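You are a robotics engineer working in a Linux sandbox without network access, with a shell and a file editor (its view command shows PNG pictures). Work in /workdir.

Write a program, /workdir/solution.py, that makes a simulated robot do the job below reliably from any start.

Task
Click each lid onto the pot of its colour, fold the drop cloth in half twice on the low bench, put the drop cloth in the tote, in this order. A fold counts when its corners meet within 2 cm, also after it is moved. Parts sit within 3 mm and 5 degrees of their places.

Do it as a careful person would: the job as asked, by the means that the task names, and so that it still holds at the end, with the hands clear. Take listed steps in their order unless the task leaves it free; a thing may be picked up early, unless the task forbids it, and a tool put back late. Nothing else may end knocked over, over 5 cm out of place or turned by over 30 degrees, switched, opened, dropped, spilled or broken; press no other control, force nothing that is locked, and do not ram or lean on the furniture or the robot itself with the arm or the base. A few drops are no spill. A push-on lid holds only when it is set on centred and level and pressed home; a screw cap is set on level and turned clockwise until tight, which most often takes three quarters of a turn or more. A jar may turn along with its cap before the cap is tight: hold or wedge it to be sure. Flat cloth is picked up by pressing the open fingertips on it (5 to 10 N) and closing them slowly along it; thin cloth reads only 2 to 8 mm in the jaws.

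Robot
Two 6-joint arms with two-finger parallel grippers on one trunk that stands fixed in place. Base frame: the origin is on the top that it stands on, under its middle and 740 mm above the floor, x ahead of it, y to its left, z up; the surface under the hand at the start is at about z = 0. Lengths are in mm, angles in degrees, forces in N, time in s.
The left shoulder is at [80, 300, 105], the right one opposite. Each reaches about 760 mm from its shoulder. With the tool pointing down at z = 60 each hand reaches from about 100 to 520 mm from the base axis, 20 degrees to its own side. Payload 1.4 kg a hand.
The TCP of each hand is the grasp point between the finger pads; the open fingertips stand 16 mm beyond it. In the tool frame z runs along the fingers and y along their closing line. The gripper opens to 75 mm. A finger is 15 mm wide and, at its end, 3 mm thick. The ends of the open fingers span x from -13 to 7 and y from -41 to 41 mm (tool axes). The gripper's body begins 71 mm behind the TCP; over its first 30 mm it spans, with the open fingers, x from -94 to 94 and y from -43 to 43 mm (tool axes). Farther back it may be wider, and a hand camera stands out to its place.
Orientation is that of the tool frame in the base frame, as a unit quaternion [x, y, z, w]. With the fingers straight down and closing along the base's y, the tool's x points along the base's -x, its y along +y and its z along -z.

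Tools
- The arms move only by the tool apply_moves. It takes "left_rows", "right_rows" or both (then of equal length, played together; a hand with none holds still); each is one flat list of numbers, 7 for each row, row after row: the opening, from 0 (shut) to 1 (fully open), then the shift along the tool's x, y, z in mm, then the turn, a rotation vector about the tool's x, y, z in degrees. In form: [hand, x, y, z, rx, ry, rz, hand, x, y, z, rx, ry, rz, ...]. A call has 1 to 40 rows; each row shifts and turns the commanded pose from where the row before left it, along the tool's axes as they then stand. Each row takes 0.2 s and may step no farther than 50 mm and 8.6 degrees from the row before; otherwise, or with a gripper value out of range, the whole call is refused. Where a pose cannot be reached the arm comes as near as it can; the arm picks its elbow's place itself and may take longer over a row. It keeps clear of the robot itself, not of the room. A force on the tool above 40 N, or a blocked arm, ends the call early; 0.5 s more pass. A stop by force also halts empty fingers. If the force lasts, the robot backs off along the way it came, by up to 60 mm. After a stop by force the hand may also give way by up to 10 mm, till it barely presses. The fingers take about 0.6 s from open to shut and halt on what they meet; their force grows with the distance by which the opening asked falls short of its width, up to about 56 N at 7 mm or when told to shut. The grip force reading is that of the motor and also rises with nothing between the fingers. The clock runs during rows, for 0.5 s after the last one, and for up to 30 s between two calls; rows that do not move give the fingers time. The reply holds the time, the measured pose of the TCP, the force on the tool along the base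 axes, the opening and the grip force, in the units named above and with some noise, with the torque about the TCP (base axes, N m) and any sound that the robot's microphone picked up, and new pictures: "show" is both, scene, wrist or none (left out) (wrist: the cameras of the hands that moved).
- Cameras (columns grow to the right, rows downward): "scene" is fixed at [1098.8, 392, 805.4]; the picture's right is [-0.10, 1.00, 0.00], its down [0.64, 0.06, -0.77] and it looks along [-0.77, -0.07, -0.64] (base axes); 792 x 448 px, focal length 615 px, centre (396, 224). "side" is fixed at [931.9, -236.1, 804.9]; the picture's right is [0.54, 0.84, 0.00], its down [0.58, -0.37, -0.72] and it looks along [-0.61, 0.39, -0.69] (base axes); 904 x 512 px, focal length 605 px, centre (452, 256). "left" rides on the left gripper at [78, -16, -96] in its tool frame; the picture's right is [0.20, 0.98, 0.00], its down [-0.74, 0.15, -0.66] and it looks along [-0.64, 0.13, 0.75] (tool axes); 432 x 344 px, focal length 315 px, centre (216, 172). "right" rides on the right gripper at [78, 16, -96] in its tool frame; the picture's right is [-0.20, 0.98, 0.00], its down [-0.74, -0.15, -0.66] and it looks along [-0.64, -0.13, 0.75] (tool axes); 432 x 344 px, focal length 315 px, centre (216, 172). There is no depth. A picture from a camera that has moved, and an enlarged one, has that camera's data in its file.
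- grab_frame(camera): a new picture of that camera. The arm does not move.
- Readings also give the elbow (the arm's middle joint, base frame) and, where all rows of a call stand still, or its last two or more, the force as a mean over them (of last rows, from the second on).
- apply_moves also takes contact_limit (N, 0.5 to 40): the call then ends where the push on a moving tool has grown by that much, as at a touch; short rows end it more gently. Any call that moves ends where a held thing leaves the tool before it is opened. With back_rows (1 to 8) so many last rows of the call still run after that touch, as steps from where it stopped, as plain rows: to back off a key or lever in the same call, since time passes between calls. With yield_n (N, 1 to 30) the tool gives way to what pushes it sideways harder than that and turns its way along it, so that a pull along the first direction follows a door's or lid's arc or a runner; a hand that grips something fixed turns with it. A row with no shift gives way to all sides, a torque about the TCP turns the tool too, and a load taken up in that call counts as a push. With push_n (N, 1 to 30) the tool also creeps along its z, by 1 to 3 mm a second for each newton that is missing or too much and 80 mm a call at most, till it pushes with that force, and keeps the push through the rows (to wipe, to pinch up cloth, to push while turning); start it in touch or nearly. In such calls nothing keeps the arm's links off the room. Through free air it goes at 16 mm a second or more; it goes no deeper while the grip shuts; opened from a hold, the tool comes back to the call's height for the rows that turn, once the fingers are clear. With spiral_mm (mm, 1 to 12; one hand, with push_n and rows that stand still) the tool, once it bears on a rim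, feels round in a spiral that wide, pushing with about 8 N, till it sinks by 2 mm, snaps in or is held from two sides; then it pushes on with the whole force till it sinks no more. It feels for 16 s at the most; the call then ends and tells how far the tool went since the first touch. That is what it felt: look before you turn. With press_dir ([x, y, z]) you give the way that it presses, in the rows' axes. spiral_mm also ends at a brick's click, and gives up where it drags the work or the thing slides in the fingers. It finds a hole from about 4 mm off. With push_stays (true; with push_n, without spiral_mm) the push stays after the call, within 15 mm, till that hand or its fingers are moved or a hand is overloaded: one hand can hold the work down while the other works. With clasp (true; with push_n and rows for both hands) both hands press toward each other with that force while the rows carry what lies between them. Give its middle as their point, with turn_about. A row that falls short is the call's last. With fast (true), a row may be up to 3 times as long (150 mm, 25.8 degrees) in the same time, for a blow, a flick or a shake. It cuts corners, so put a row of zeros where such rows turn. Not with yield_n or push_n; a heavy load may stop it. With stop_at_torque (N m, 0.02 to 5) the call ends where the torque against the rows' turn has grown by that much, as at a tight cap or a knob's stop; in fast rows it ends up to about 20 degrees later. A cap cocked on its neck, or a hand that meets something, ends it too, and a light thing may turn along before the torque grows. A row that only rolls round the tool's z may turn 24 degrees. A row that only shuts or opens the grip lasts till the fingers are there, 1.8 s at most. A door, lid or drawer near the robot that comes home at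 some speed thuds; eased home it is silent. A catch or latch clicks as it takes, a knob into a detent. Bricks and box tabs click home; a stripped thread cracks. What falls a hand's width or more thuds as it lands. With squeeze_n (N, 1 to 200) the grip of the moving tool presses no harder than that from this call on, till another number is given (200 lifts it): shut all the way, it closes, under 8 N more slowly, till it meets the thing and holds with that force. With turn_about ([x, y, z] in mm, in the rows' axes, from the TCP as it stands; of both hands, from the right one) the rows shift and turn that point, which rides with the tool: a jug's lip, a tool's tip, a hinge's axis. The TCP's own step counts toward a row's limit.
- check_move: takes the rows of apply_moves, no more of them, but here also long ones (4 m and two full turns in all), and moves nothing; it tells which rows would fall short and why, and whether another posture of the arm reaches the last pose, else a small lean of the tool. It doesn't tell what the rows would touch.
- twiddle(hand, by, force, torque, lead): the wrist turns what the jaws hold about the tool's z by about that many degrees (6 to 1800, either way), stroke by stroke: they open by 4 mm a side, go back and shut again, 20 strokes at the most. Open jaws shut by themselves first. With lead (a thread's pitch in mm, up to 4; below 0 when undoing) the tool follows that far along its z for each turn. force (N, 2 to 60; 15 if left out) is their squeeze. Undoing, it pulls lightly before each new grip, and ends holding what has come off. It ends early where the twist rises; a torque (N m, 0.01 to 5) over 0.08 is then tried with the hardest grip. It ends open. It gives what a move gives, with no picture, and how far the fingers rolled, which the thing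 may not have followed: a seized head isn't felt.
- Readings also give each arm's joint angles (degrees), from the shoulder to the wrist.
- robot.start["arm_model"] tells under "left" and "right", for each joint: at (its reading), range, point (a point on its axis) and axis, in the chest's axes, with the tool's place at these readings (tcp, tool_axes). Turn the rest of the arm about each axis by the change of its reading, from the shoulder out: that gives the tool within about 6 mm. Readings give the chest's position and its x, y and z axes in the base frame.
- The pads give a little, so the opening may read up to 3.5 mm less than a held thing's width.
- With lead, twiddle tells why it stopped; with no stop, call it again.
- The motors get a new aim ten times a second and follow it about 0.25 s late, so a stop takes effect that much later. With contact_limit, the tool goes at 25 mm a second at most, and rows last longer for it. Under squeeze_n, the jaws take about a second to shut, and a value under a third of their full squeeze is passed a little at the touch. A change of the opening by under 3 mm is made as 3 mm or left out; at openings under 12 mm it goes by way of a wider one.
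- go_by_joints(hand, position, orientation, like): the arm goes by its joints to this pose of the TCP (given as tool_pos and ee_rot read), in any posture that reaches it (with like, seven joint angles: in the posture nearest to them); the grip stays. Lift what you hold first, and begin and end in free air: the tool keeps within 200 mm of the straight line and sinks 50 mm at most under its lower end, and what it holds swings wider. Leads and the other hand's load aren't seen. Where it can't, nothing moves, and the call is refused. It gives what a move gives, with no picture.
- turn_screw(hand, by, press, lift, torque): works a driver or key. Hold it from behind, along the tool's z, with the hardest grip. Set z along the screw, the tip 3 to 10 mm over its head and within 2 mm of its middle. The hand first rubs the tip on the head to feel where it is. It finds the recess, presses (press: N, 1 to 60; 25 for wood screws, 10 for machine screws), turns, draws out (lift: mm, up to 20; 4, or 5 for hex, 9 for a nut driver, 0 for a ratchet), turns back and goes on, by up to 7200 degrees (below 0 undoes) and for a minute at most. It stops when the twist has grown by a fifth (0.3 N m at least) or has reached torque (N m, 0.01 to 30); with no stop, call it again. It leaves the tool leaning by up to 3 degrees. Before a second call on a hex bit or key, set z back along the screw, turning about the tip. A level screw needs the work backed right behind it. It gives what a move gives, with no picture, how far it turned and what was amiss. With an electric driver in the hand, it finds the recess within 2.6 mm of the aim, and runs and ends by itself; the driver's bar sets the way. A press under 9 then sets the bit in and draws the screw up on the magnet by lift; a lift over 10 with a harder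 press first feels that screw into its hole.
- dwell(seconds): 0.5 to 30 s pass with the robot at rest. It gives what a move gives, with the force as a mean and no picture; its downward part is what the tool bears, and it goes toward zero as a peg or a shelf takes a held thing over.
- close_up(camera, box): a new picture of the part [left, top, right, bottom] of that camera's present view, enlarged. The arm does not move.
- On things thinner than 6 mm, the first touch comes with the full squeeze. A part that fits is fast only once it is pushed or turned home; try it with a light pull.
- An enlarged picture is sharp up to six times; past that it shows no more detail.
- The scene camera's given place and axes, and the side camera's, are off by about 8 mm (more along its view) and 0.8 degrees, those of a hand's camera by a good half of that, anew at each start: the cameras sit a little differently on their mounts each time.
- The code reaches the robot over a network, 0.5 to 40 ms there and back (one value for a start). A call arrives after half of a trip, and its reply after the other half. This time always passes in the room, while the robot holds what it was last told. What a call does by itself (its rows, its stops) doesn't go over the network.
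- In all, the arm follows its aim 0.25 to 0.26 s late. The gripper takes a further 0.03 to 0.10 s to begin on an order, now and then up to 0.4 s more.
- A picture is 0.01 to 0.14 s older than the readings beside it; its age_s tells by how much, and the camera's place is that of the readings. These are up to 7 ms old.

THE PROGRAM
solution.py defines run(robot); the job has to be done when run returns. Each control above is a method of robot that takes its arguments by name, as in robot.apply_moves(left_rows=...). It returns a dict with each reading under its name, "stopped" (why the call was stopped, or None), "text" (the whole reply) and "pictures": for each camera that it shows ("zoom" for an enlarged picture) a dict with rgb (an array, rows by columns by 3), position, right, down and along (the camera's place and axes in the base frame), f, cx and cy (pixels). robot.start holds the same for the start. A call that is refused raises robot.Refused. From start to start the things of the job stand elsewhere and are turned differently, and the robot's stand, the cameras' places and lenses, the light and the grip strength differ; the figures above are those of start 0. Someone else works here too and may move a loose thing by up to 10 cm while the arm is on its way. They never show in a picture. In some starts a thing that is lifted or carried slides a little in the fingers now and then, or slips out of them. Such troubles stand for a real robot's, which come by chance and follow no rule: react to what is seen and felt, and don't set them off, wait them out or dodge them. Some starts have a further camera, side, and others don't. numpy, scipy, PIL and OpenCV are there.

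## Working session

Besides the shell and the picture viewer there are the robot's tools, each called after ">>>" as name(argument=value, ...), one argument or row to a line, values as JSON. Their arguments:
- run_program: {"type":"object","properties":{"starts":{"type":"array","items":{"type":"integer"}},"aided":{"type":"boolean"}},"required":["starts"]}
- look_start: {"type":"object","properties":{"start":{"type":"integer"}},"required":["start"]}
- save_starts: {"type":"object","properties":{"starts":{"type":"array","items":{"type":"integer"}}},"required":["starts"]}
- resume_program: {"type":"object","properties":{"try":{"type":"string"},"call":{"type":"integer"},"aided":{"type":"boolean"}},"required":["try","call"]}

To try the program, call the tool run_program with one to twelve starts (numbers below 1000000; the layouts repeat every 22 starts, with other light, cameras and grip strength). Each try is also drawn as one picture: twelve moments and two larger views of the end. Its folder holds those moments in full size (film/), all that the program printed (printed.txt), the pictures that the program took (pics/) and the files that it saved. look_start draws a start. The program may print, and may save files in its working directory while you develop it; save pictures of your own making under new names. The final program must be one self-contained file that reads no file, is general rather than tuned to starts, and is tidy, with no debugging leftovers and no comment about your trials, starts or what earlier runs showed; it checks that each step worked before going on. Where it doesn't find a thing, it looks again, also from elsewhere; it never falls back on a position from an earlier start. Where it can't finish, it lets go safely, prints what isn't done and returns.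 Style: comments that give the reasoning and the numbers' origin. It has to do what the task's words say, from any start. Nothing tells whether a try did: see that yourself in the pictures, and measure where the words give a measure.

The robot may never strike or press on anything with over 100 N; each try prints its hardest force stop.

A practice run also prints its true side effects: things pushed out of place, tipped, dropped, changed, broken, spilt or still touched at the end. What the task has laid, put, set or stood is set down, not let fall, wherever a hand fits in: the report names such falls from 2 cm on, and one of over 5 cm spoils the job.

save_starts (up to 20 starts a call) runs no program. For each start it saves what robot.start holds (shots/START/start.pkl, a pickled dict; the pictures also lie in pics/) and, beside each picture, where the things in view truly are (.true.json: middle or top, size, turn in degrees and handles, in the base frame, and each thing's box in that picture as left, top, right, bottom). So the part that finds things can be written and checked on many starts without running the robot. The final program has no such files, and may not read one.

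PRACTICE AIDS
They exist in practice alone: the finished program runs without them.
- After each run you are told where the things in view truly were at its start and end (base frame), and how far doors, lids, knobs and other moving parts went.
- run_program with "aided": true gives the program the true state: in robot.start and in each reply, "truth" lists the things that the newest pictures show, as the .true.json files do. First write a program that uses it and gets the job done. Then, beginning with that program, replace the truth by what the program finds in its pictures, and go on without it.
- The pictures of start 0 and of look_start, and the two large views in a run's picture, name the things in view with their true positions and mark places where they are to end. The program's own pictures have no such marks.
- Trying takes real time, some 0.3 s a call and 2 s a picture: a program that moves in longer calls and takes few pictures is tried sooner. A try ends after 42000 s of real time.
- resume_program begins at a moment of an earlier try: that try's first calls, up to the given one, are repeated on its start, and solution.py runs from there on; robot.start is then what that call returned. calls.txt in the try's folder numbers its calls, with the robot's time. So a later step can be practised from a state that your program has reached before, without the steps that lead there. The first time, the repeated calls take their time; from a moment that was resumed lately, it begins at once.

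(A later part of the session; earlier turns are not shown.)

```bash
cd /workdir && cat dev/ks.py dev/ks.sh 2>/dev/null; cat dev/kept.py; cat dev/devtools.py; python3 dev/ks.py 038 '/(0|19|26):.* F' 6 330
```

```text
"""ks.py RUN regex cols [width]: kept shots whose 'name tag H|F' matches; fixed ones cropped round the cloth"""
from kept import *
import re
cols=int(sys.argv[3]);W=int(sys.argv[4]) if len(sys.argv)>4 else 1700//cols
ims=[]
for s in shots(sys.argv[1]):
    t='%s %s %s'%(s.name,s.tag,'H' if s.hand else 'F')
    if not re.search(sys.argv[2],t): continue
    im=s.rgb
    if not s.hand and s.corners is not None:
        P=np.vstack([s.corners,[s.middle]]);u=s.pixel(P);c=(u.min(0)+u.max(0))/2;h=max(np.ptp(u[:,0])/2,np.ptp(u[:,1])/2/.8)+90/s.mm_per_pixel(P.mean(0));k=W/2/h
        im=cv2.warpAffine(im,np.array([[k,0,W/2-k*c[0]],[0,k,W*.4-k*c[1]]]),(W,int(W*.8)),flags=cv2.INTER_CUBIC)
    else: im=cv2.resize(im,(W,int(W*im.shape[0]/im.shape[1])),interpolation=cv2.INTER_AREA)[:int(W*.8)].copy()
    ims.append(label(im,t[4:-2]))
print(len(ims));sheet(ims,cols,'/workdir/view/a.png')
import sys,glob,pickle,numpy as np,cv2
sys.path.insert(0,'/workdir/dev')
import lib
from cam import sheet
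np.set_printoptions(precision=1,suppress=True,linewidth=170)
def shots(pat):
    out=[]
    for f in sorted(glob.glob('/workdir/runs/'+pat+'*/kept.pkl')):
        h=open(f,'rb')
        while True:
            try: d=pickle.load(h)
            except EOFError: break
            s=lib.Shot.__new__(lib.Shot);s.__dict__.update(d);s.size=np.array(s.rgb.shape[1::-1])
            s.hidden=np.unpackbits(d['hidden'])[:s.size.prod()].reshape(s.rgb.shape[:2]);s.name=f.split('/')[-2].replace('_start','/')+':%d'%s.call
            out.append(s)
    return out
def label(im,t): cv2.putText(im,t,(3,12),0,.42,(255,0,255),1);return im
import pickle, time, traceback, sys, os
np.set_printoptions(precision=1, suppress=True, linewidth=170)
_take = Mover.take
def take(self, reply):
    _take(self, reply)
    extra = [l for l in reply['text'].split('\n') if not any(l.startswith(a) for a in ('clock', 'stops so far', 'left_', 'right_', 'chest', 'left joints', 'right joints', 'pics/', 'picture', 'Picture'))]
    if (extra or reply['stopped']) and not os.environ.get('QUIET'): note('   !', reply['clock'], reply['stopped'], [e[:150] for e in extra])
Mover.take = take
def slim(r):
    return dict(r, pictures={c: dict(p, rgb=int(p['rgb'].sum(dtype=np.int64))) for c, p in r.get('pictures', {}).items()})
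class Recorder:
    def __init__(s, robot):
        s._r = robot; s.start = robot.start; s.Refused = robot.Refused; s.n = 0
        s._f = open('replies.pkl', 'wb'); pickle.dump(('start', {}, slim(robot.start)), s._f); s.truth = robot.start.get('truth')
    def __getattr__(s, name):
        def call(**k):
            r = getattr(s._r, name)(**k); s.n += 1; CALLS[0] = s.n
            pickle.dump((name, k, slim(r)), s._f); s._f.flush()
            if r.get('truth'): s.truth = r['truth']
            return r
        return call
def run(robot):
    main(robot if type(robot).__name__ == 'Replay' else Recorder(robot))
LOG = []
def note(*a):
    line = ' '.join('%.2f' % x if isinstance(x, float) else str(x) for x in a)
    if os.environ.get('QUIET'): return
    if os.path.basename(os.getcwd()) == 'dev': print(line)
    else: open('notes.txt', 'a').write('%d: %s\n' % (CALLS[0], line))
CALLS = [0]
class _P(pickle.Pickler):
    def persistent_id(s, o):
        if isinstance(o, type) and globals().get(o.__name__) is o and o.__module__ == _P.__module__: return o.__name__
        if isinstance(o, Recorder): return 'robot'
def save(m, name='state'):
    m.sightings = []
    for s in [*m.wide.values(), *m.mounts.values()]: s.__dict__.pop('scores', None); s.__dict__.pop('tints', None)
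    _P(open(name + '.pkl', 'wb')).dump(m.__dict__); print('saved', name, 'after own call', CALLS[0])
def load(robot, run, kind, name='state'):
    import glob
    class U(pickle.Unpickler):
        def persistent_load(s, n): return robot if n == 'robot' else globals()[n]
    d = U(open(glob.glob('/workdir/runs/%s*/%s.pkl' % (run, name))[0], 'rb')).load()
    m = kind.__new__(kind); m.__dict__.update(d); return m
def cloth(m, text=''):
    t = [t for t in m.robot.truth if t['name'] == 'drop cloth']
    if not t: print(text, 'cloth not in view'); return None
    c = np.array(t[0]['own_corners']); print(text, 't=%.0f' % m.reply['clock'], c.astype(int).tolist(), 'sides', norm(c - np.roll(c, -1, 0)), 'open', t[0]['lies_open'], 'top', t[0]['top_z']); return c
def peek(m, text='', box=None):
    n = 'side' if 'side' in m.wide else 'scene'
    m.robot.grab_frame(camera=n); return cloth(m, text)
def keep(m, shot, tag=''):
    if os.path.basename(os.getcwd()) == 'dev' or not m.robot.truth: return
    t = [t for t in m.robot.truth if t['name'] == 'drop cloth']
    d = dict(rgb=shot.rgb, place=shot.place, axes=shot.axes, f=shot.f, centre=shot.centre, hidden=np.packbits(shot.hidden > 0), hand=isinstance(shot, HandShot), tag=tag, call=CALLS[0],
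             corners=np.array(t[0]['own_corners']) if t else None, middle=t[0]['centre'] if t else None)
    pickle.dump(d, open('kept.pkl', 'ab'))
39
```

View /workdir/view/a.png

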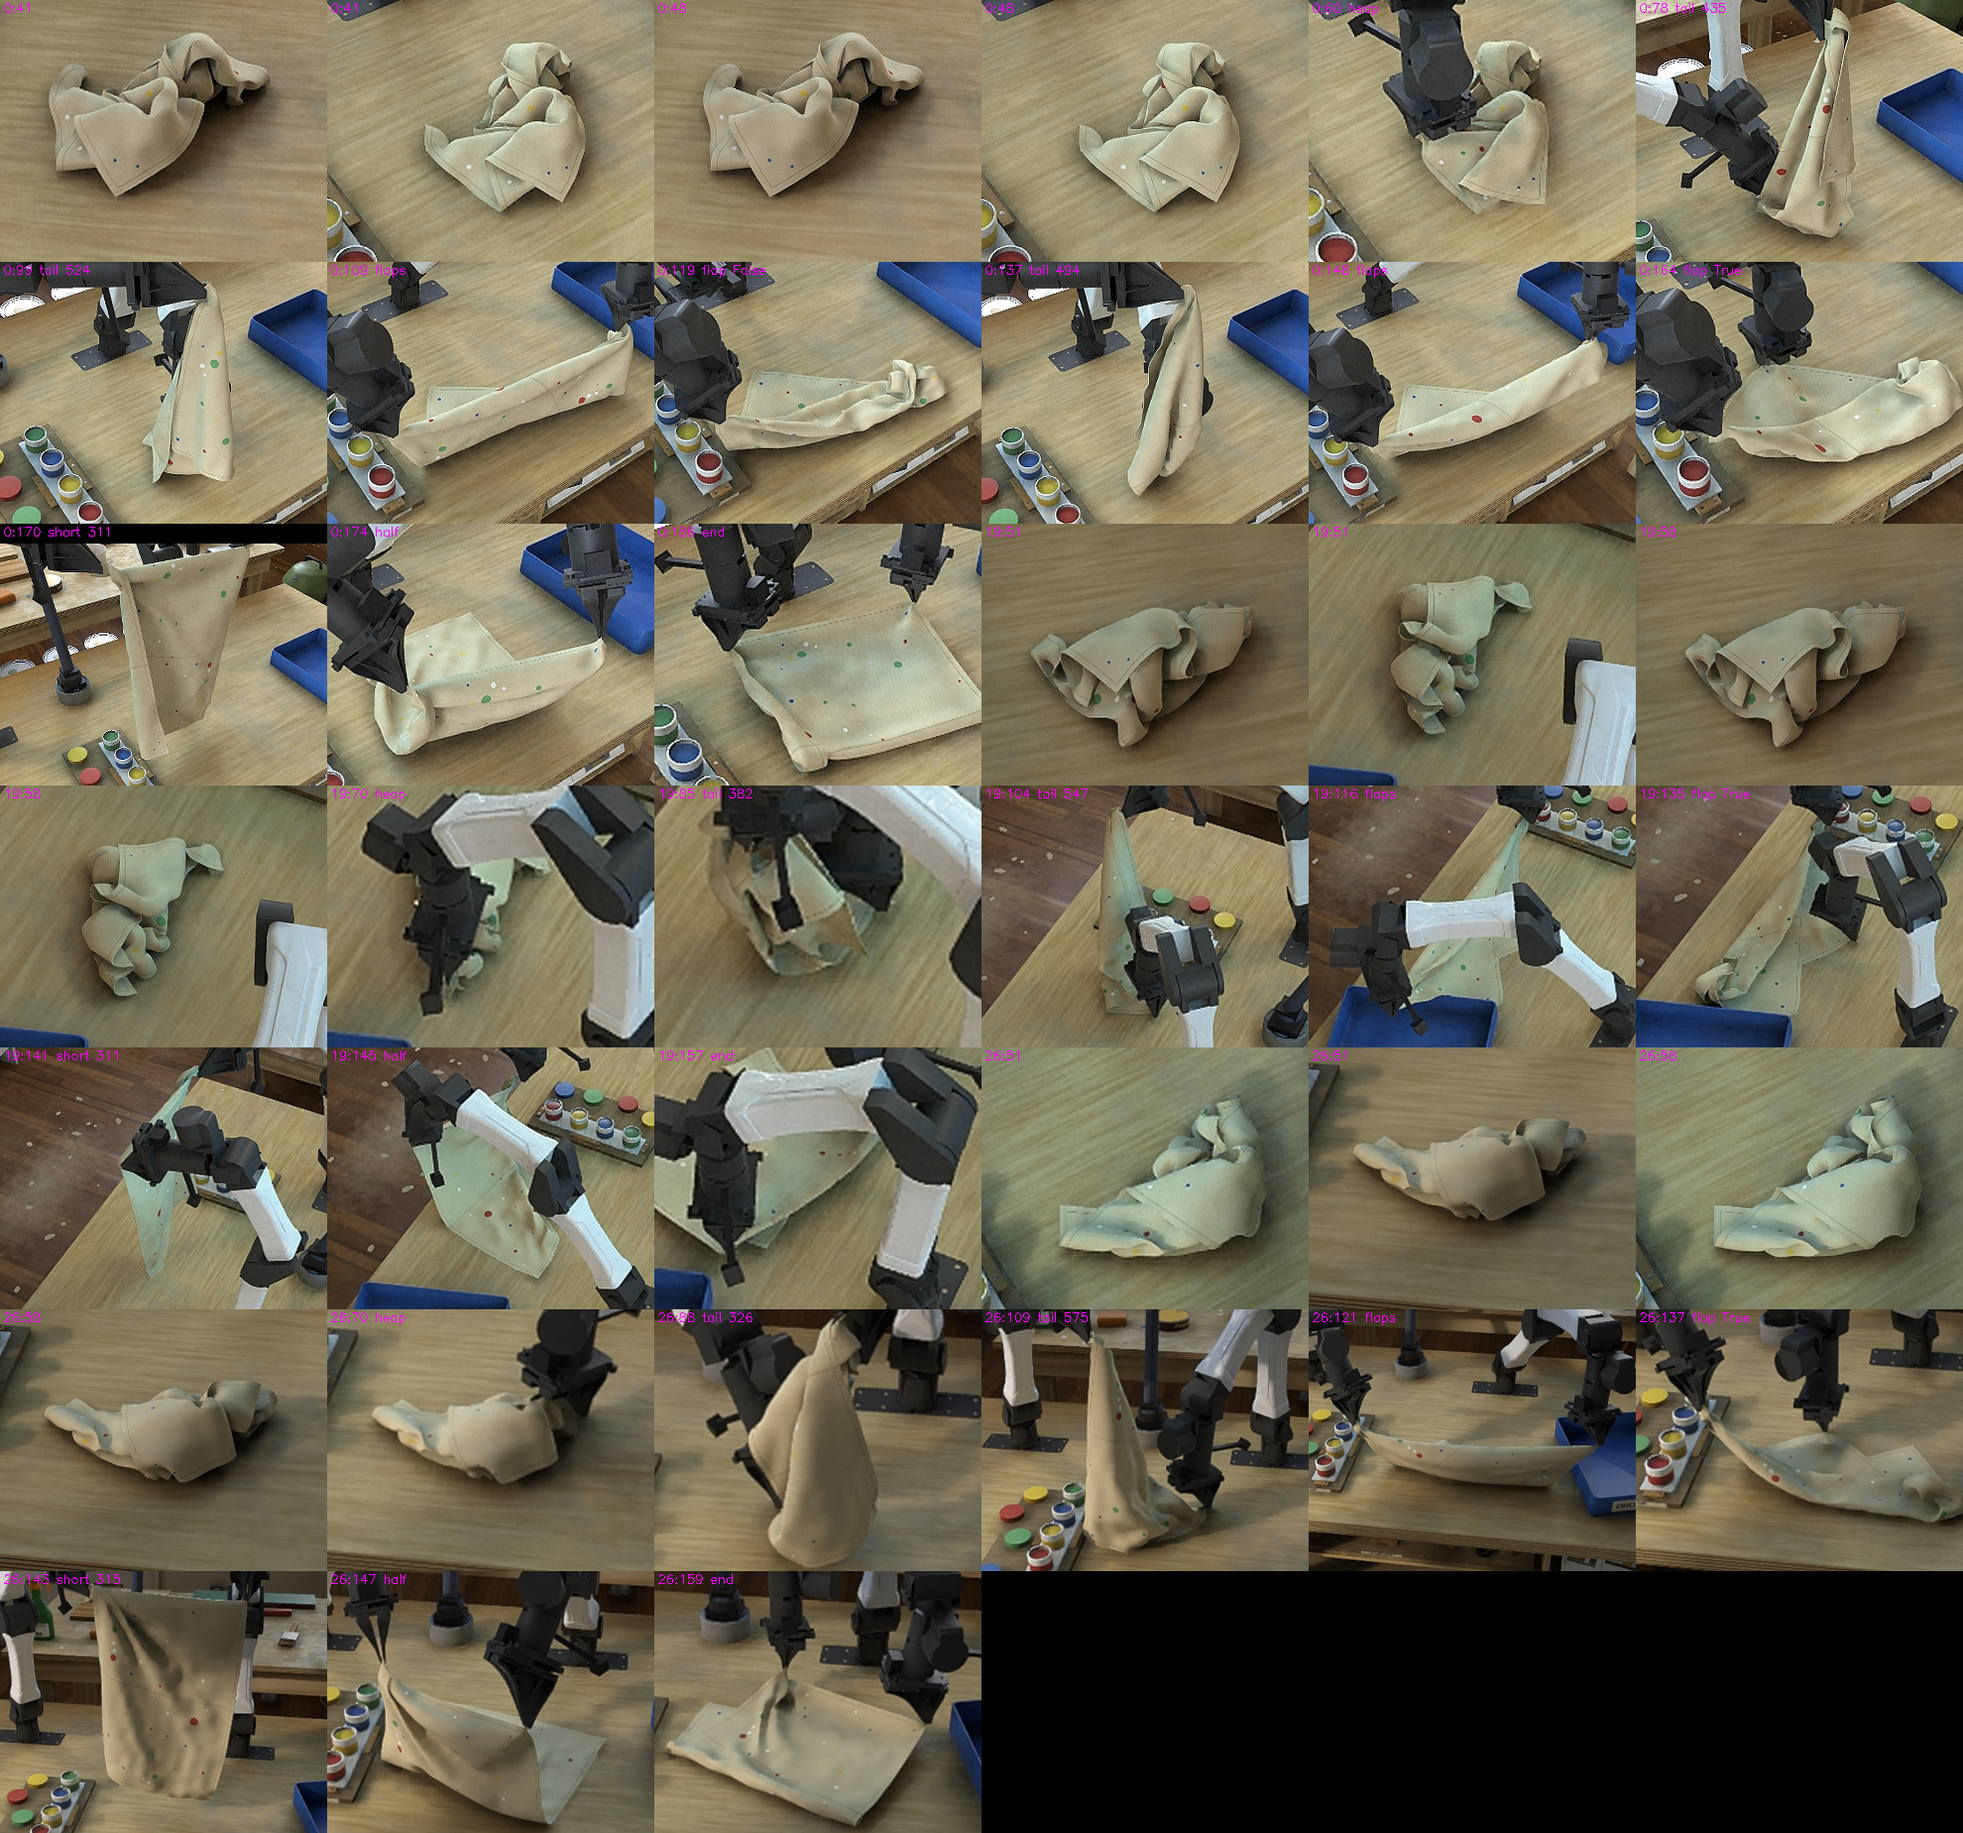

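```bash
cd /workdir && for s in 0 19 26; do ls runs/038_start$s/pics | grep -E 'scene|side' | grep png | tail -12 | tr '\n' ' '; echo; done; cat dev/pics.py | head -30; cat dev/crop.py
```

```text
161_scene.png 162_side.png 173_scene.png 174_side.png 190_scene.png 191_side.png 196_scene.png 197_side.png 200_scene.png 201_side.png 212_scene.png 213_side.png 
127_scene.png 128_side.png 140_scene.png 141_side.png 161_scene.png 162_side.png 167_scene.png 168_side.png 171_scene.png 172_side.png 183_scene.png 184_side.png 
133_scene.png 134_side.png 146_scene.png 147_side.png 163_scene.png 164_side.png 169_scene.png 170_side.png 173_scene.png 174_side.png 185_scene.png 186_side.png 
import sys,glob
from cam import *
run=glob.glob('/workdir/runs/'+sys.argv[1]+'*')[0]
pat=sys.argv[2] if len(sys.argv)>2 else ''
cols=int(sys.argv[3]) if len(sys.argv)>3 else 4
a,z=(int(sys.argv[4]),int(sys.argv[5])) if len(sys.argv)>5 else (1,9999)
import re
fs=[f for f in sorted(glob.glob(run+'/pics/*.png'),key=lambda f:int(f.split('/')[-1].split('_')[0])) if re.search(pat,f.split('/')[-1]) and a<=int(f.split('/')[-1].split('_')[0])<=z]
ims=[]
W=1600//cols
for f in fs:
    im=cv2.imread(f)[:,:,::-1];k=min(W/im.shape[1],W*.66/im.shape[0]);im=cv2.resize(im,None,fx=k,fy=k,interpolation=cv2.INTER_AREA)
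    cv2.putText(im,f.split('/')[-1][:-4],(4,14),0,.45,(255,0,255),1);ims.append(im)
print(len(ims));sheet(ims,cols,'/workdir/view/a.png')
"""crop.py RUN regex cols from to  cx cy cz half : crops of the fixed pictures round a point"""
import sys,glob,re,json
from cam import *
run=glob.glob('/workdir/runs/'+sys.argv[1]+'*')[0];pat=sys.argv[2];cols=int(sys.argv[3]);a,z=int(sys.argv[4]),int(sys.argv[5]);c=np.array(list(map(float,sys.argv[6:9])));half=float(sys.argv[9])
ims=[];W=min(1600//cols,600)
for f in sorted(glob.glob(run+'/pics/*.png'),key=lambda f:int(f.split('/')[-1].split('_')[0])):
    n=f.split('/')[-1]
    if not(re.search(pat,n) and a<=int(n.split('_')[0])<=z): continue
    j=json.load(open(f[:-4]+'.json'));im=cv2.imread(f)[:,:,::-1]
    q=np.array([j['right'],j['down'],j['along']])@(c-np.array(j['position']));ff=j['f'] if 'f' in j else j['focal_px']
    u=np.array([im.shape[1]/2,im.shape[0]/2])+ff*q[:2]/q[2];k=W/(2*half*ff/q[2])
    out=cv2.warpAffine(im,np.array([[k,0,W/2-k*u[0]],[0,k,W*.375-k*u[1]]]),(W,int(W*.75)),flags=cv2.INTER_CUBIC)
    cv2.putText(out,n[:-4],(4,14),0,.45,(255,0,255),1);ims.append(out)
print(len(ims));sheet(ims,cols,'/workdir/view/a.png')
```

```bash
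cd /workdir && cat > dev/pk.py <<'EOF'
"""pk.py cols width file... : sheet of run pictures 'RUN/START/NNN'"""
import sys,glob
from cam import *
cols=int(sys.argv[1]);W=int(sys.argv[2]);ims=[]
for a in sys.argv[3:]:
    r,s,ns=a.split('/')
    for n in ns.split(','):
        f=glob.glob('/workdir/runs/%s_start%s/pics/%03d_*.png'%(r,s,int(n)))[0]
        im=cv2.imread(f)[:,:,::-1];k=W/im.shape[1];im=cv2.resize(im,None,fx=k,fy=k,interpolation=cv2.INTER_AREA if k<1 else cv2.INTER_CUBIC)
        cv2.putText(im,s+':'+f.split('/')[-1][:-4],(4,14),0,.45,(255,0,255),1);ims.append(im)
sheet(ims,cols,'/workdir/view/a.png')
EOF
python3 dev/pk.py 3 640 038/0/196,197,200 038/19/167,168,171 038/26/169,170,174
```

```text
(no output)
```

View /workdir/view/a.png

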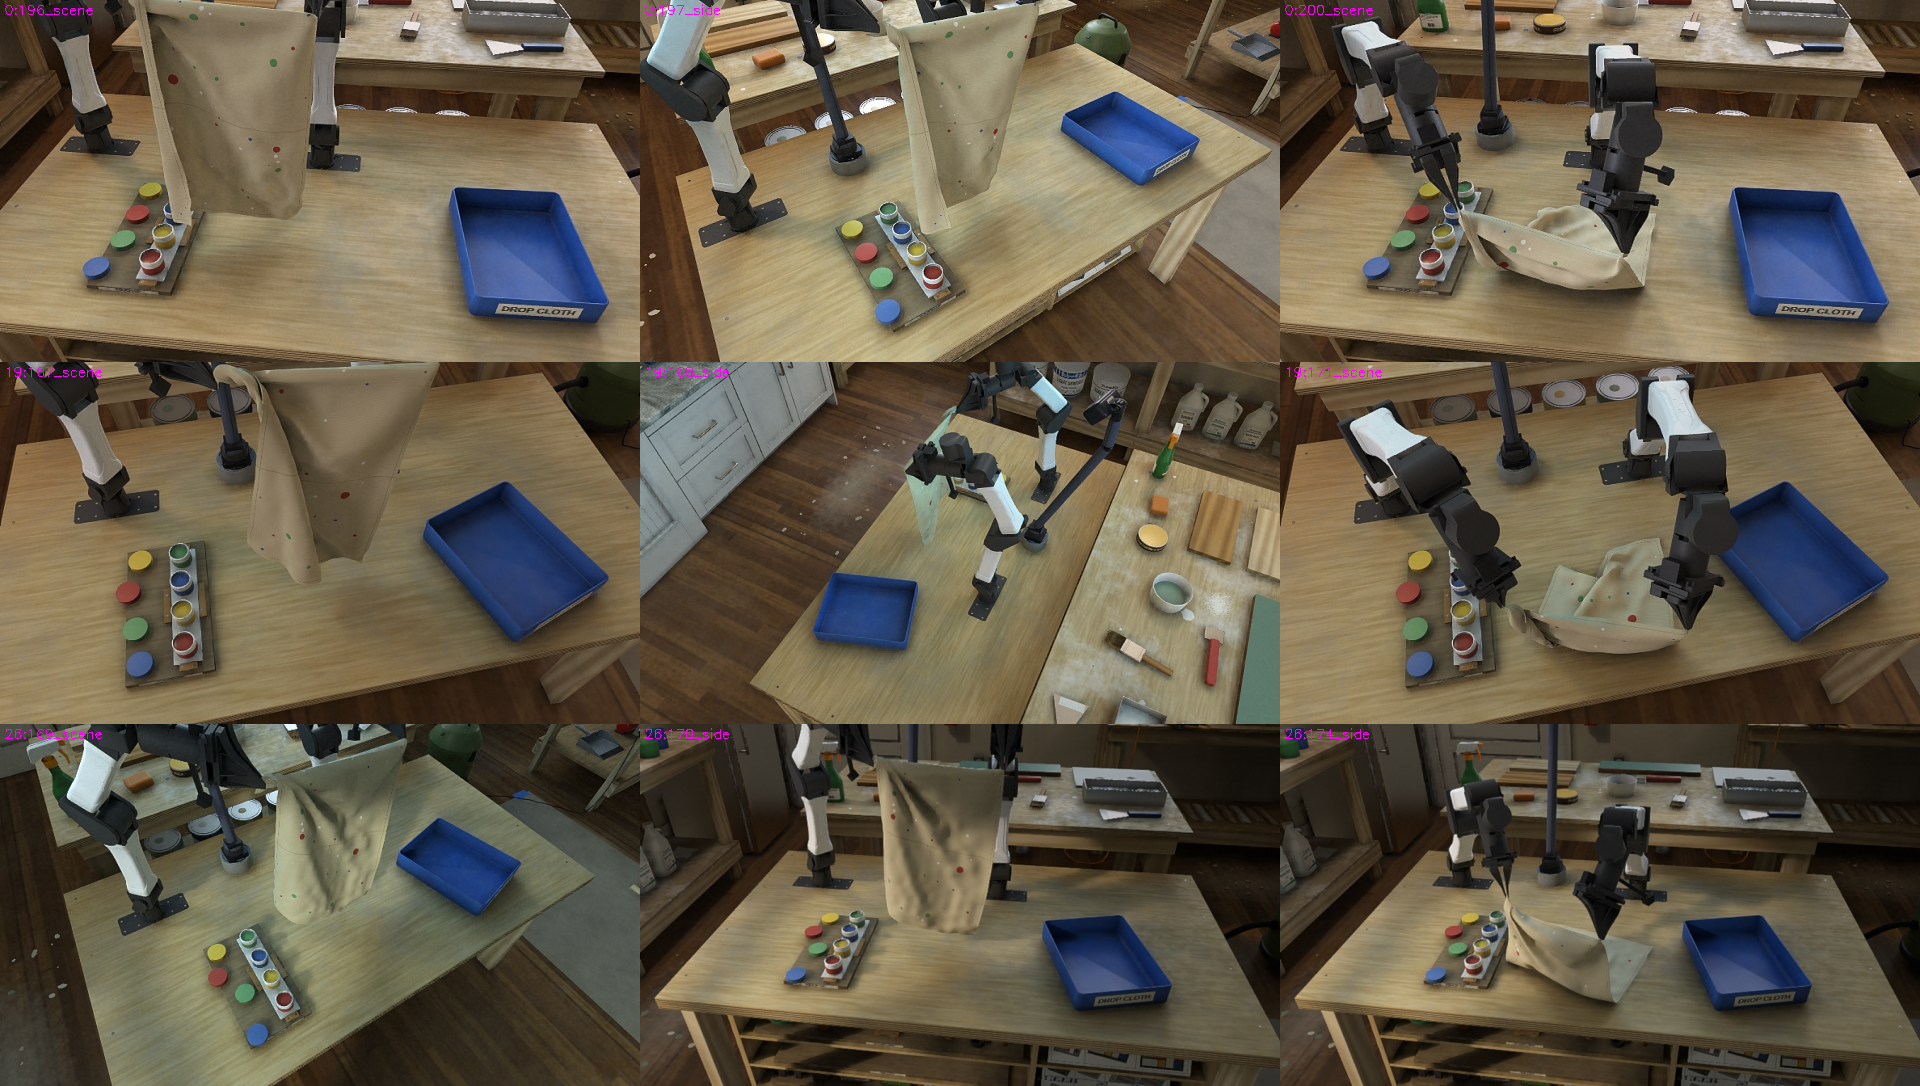

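```bash
cd /workdir && for d in runs/038_*; do echo $d $(stat -c %y $d/pics/000_scene.png | cut -c12-19) $(stat -c %y $d/state.pkl | cut -c12-19) $(stat -c %y $d/tail.pkl | cut -c12-19) $(stat -c %y $d/notes.txt | cut -c12-19) $(stat -c %y $d/film.png | cut -c12-19); done; python3 -c "import mujoco" ; python3 -c "import numba"; which gcc g++ cc clang rustc go; pip list 2>/dev/null | head -40
```

```text
runs/038_start0 00:00:00 05:04:47 05:06:59 05:15:23 00:00:00
runs/038_start1 00:00:00 05:05:13 05:07:36 05:26:11 00:00:00
runs/038_start15 00:00:00 05:05:01 05:07:44 05:23:39 00:00:00
runs/038_start17 00:00:00 05:05:27 05:07:45 05:17:14 00:00:00
runs/038_start19 00:00:00 05:05:29 05:08:00 05:13:14 00:00:00
runs/038_start26 00:00:00 05:05:25 05:08:45 05:14:00 00:00:00
runs/038_start33 00:00:00 05:05:28 05:07:44 05:27:41 00:00:00
runs/038_start5 00:00:00 05:05:26 05:09:04 05:09:37 00:00:00Traceback (most recent call last):
  File "<string>", line 1, in <module>
    import numba
ModuleNotFoundError: No module named 'numba'
which: no gcc in (/usr/local/sbin:/usr/local/bin:/usr/sbin:/usr/bin:/sbin:/bin)
which: no g++ in (/usr/local/sbin:/usr/local/bin:/usr/sbin:/usr/bin:/sbin:/bin)
which: no cc in (/usr/local/sbin:/usr/local/bin:/usr/sbin:/usr/bin:/sbin:/bin)
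which: no clang in (/usr/local/sbin:/usr/local/bin:/usr/sbin:/usr/bin:/sbin:/bin)
which: no rustc in (/usr/local/sbin:/usr/local/bin:/usr/sbin:/usr/bin:/sbin:/bin)
which: no go in (/usr/local/sbin:/usr/local/bin:/usr/sbin:/usr/bin:/sbin:/bin)
```

```bash
cd /workdir && python3 dev/ks.py 038 '/(1|15|17|33|5):.* F' 8 240
```

```text
68
```

View /workdir/view/a.png

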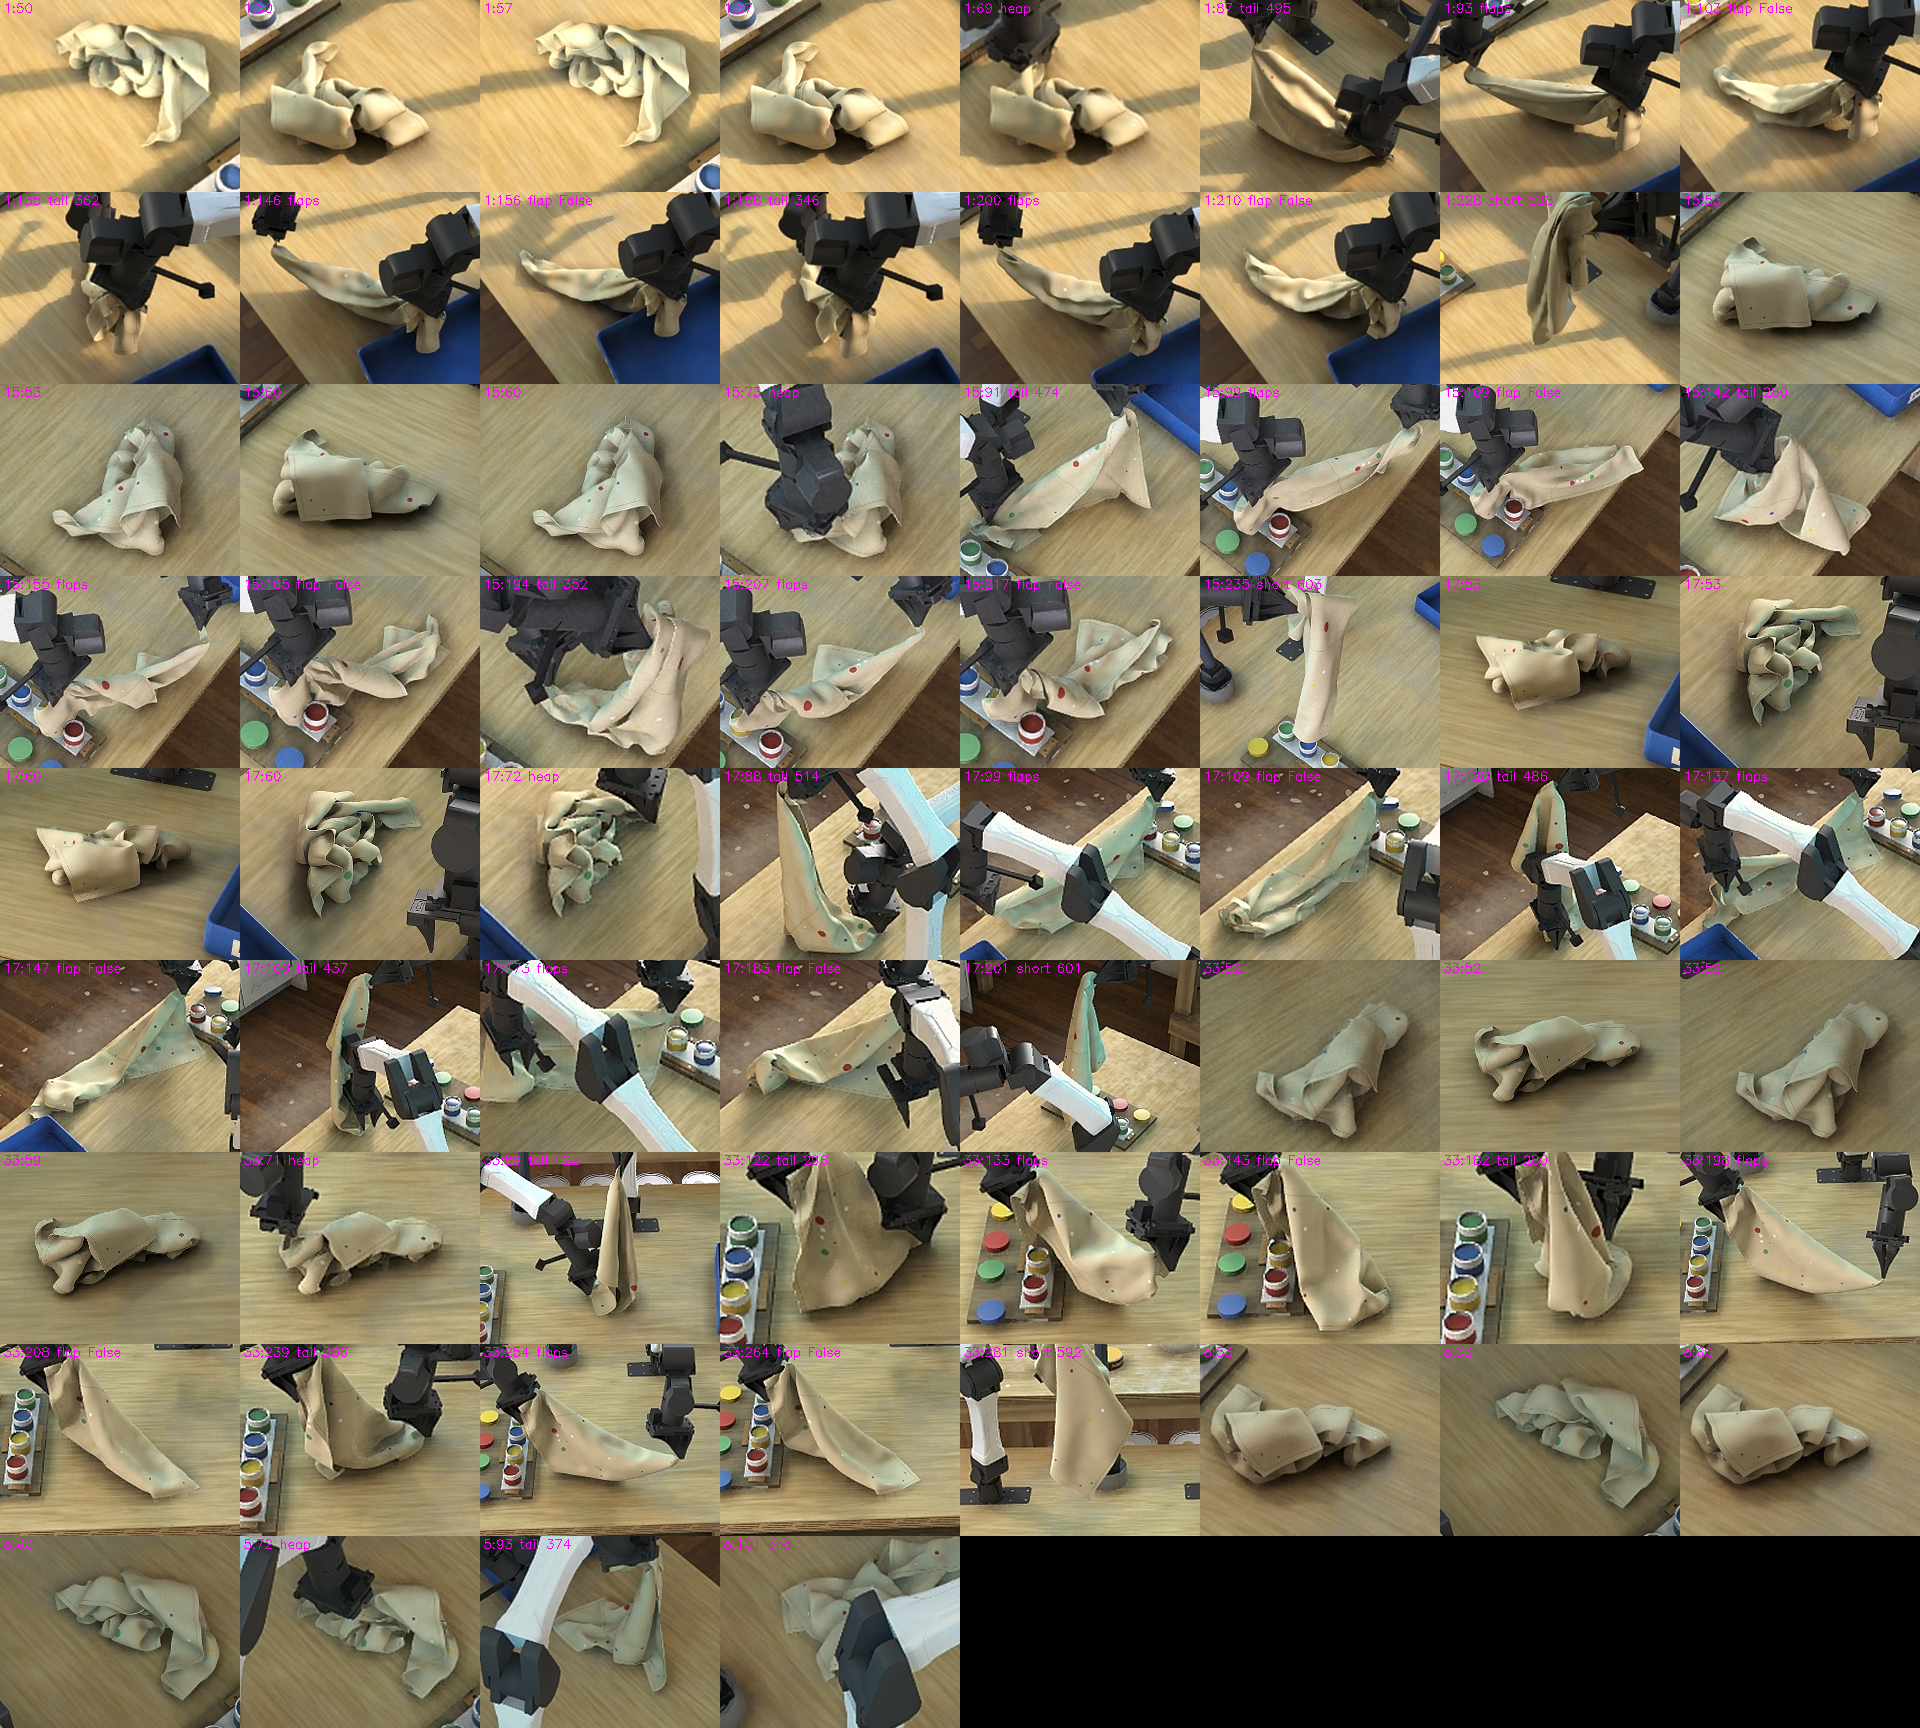

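```bash
cd /workdir && sh dev/nt.sh 038 'pinch|shut' 200 | grep -v '^==' | head -0; cat > dev/pinches.py <<'EOF'
"""pinches.py RUN [cols]: the close picture before each pinch, with the true corners and the grip's reading"""
from kept import *
import re
ims=[];cols=int(sys.argv[2]) if len(sys.argv)>2 else 8;W=1900//cols
S=shots(sys.argv[1])
for f in sorted(glob.glob('/workdir/runs/'+sys.argv[1]+'*/notes.txt')):
    run=f.split('/')[-2].replace('_start','/');L=open(f).read().split('\n')
    for i,l in enumerate(L):
        if ': pinch ' not in l: continue
        call=int(l.split(':')[0]);s=[s for s in S if s.name==run+':%d'%call][-1]
        shut=[k for k in L[i+1:i+5] if ': shut' in k]
        im=s.rgb.copy()
        if s.corners is not None:
            for k,c in enumerate(s.corners):
                if (c-s.place)@s.axes[2]>20:
                    u=s.pixel(c).astype(int);cv2.circle(im,tuple(map(int,u)),4,(255,0,0),1);cv2.putText(im,str(k),(int(u[0])+4,int(u[1])),0,.5,(255,0,0),1)
        im=cv2.resize(im,(W,int(W*im.shape[0]/im.shape[1])),interpolation=cv2.INTER_AREA)
        ims.append(label(im,s.name[4:]+' '+l.split()[2][0]+' '+(shut[0].split()[-2] if shut else '-')))
print(len(ims));sheet(ims,cols,'/workdir/view/a.png')
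EOF
python3 dev/pinches.py 038 7
```

```text
32
```

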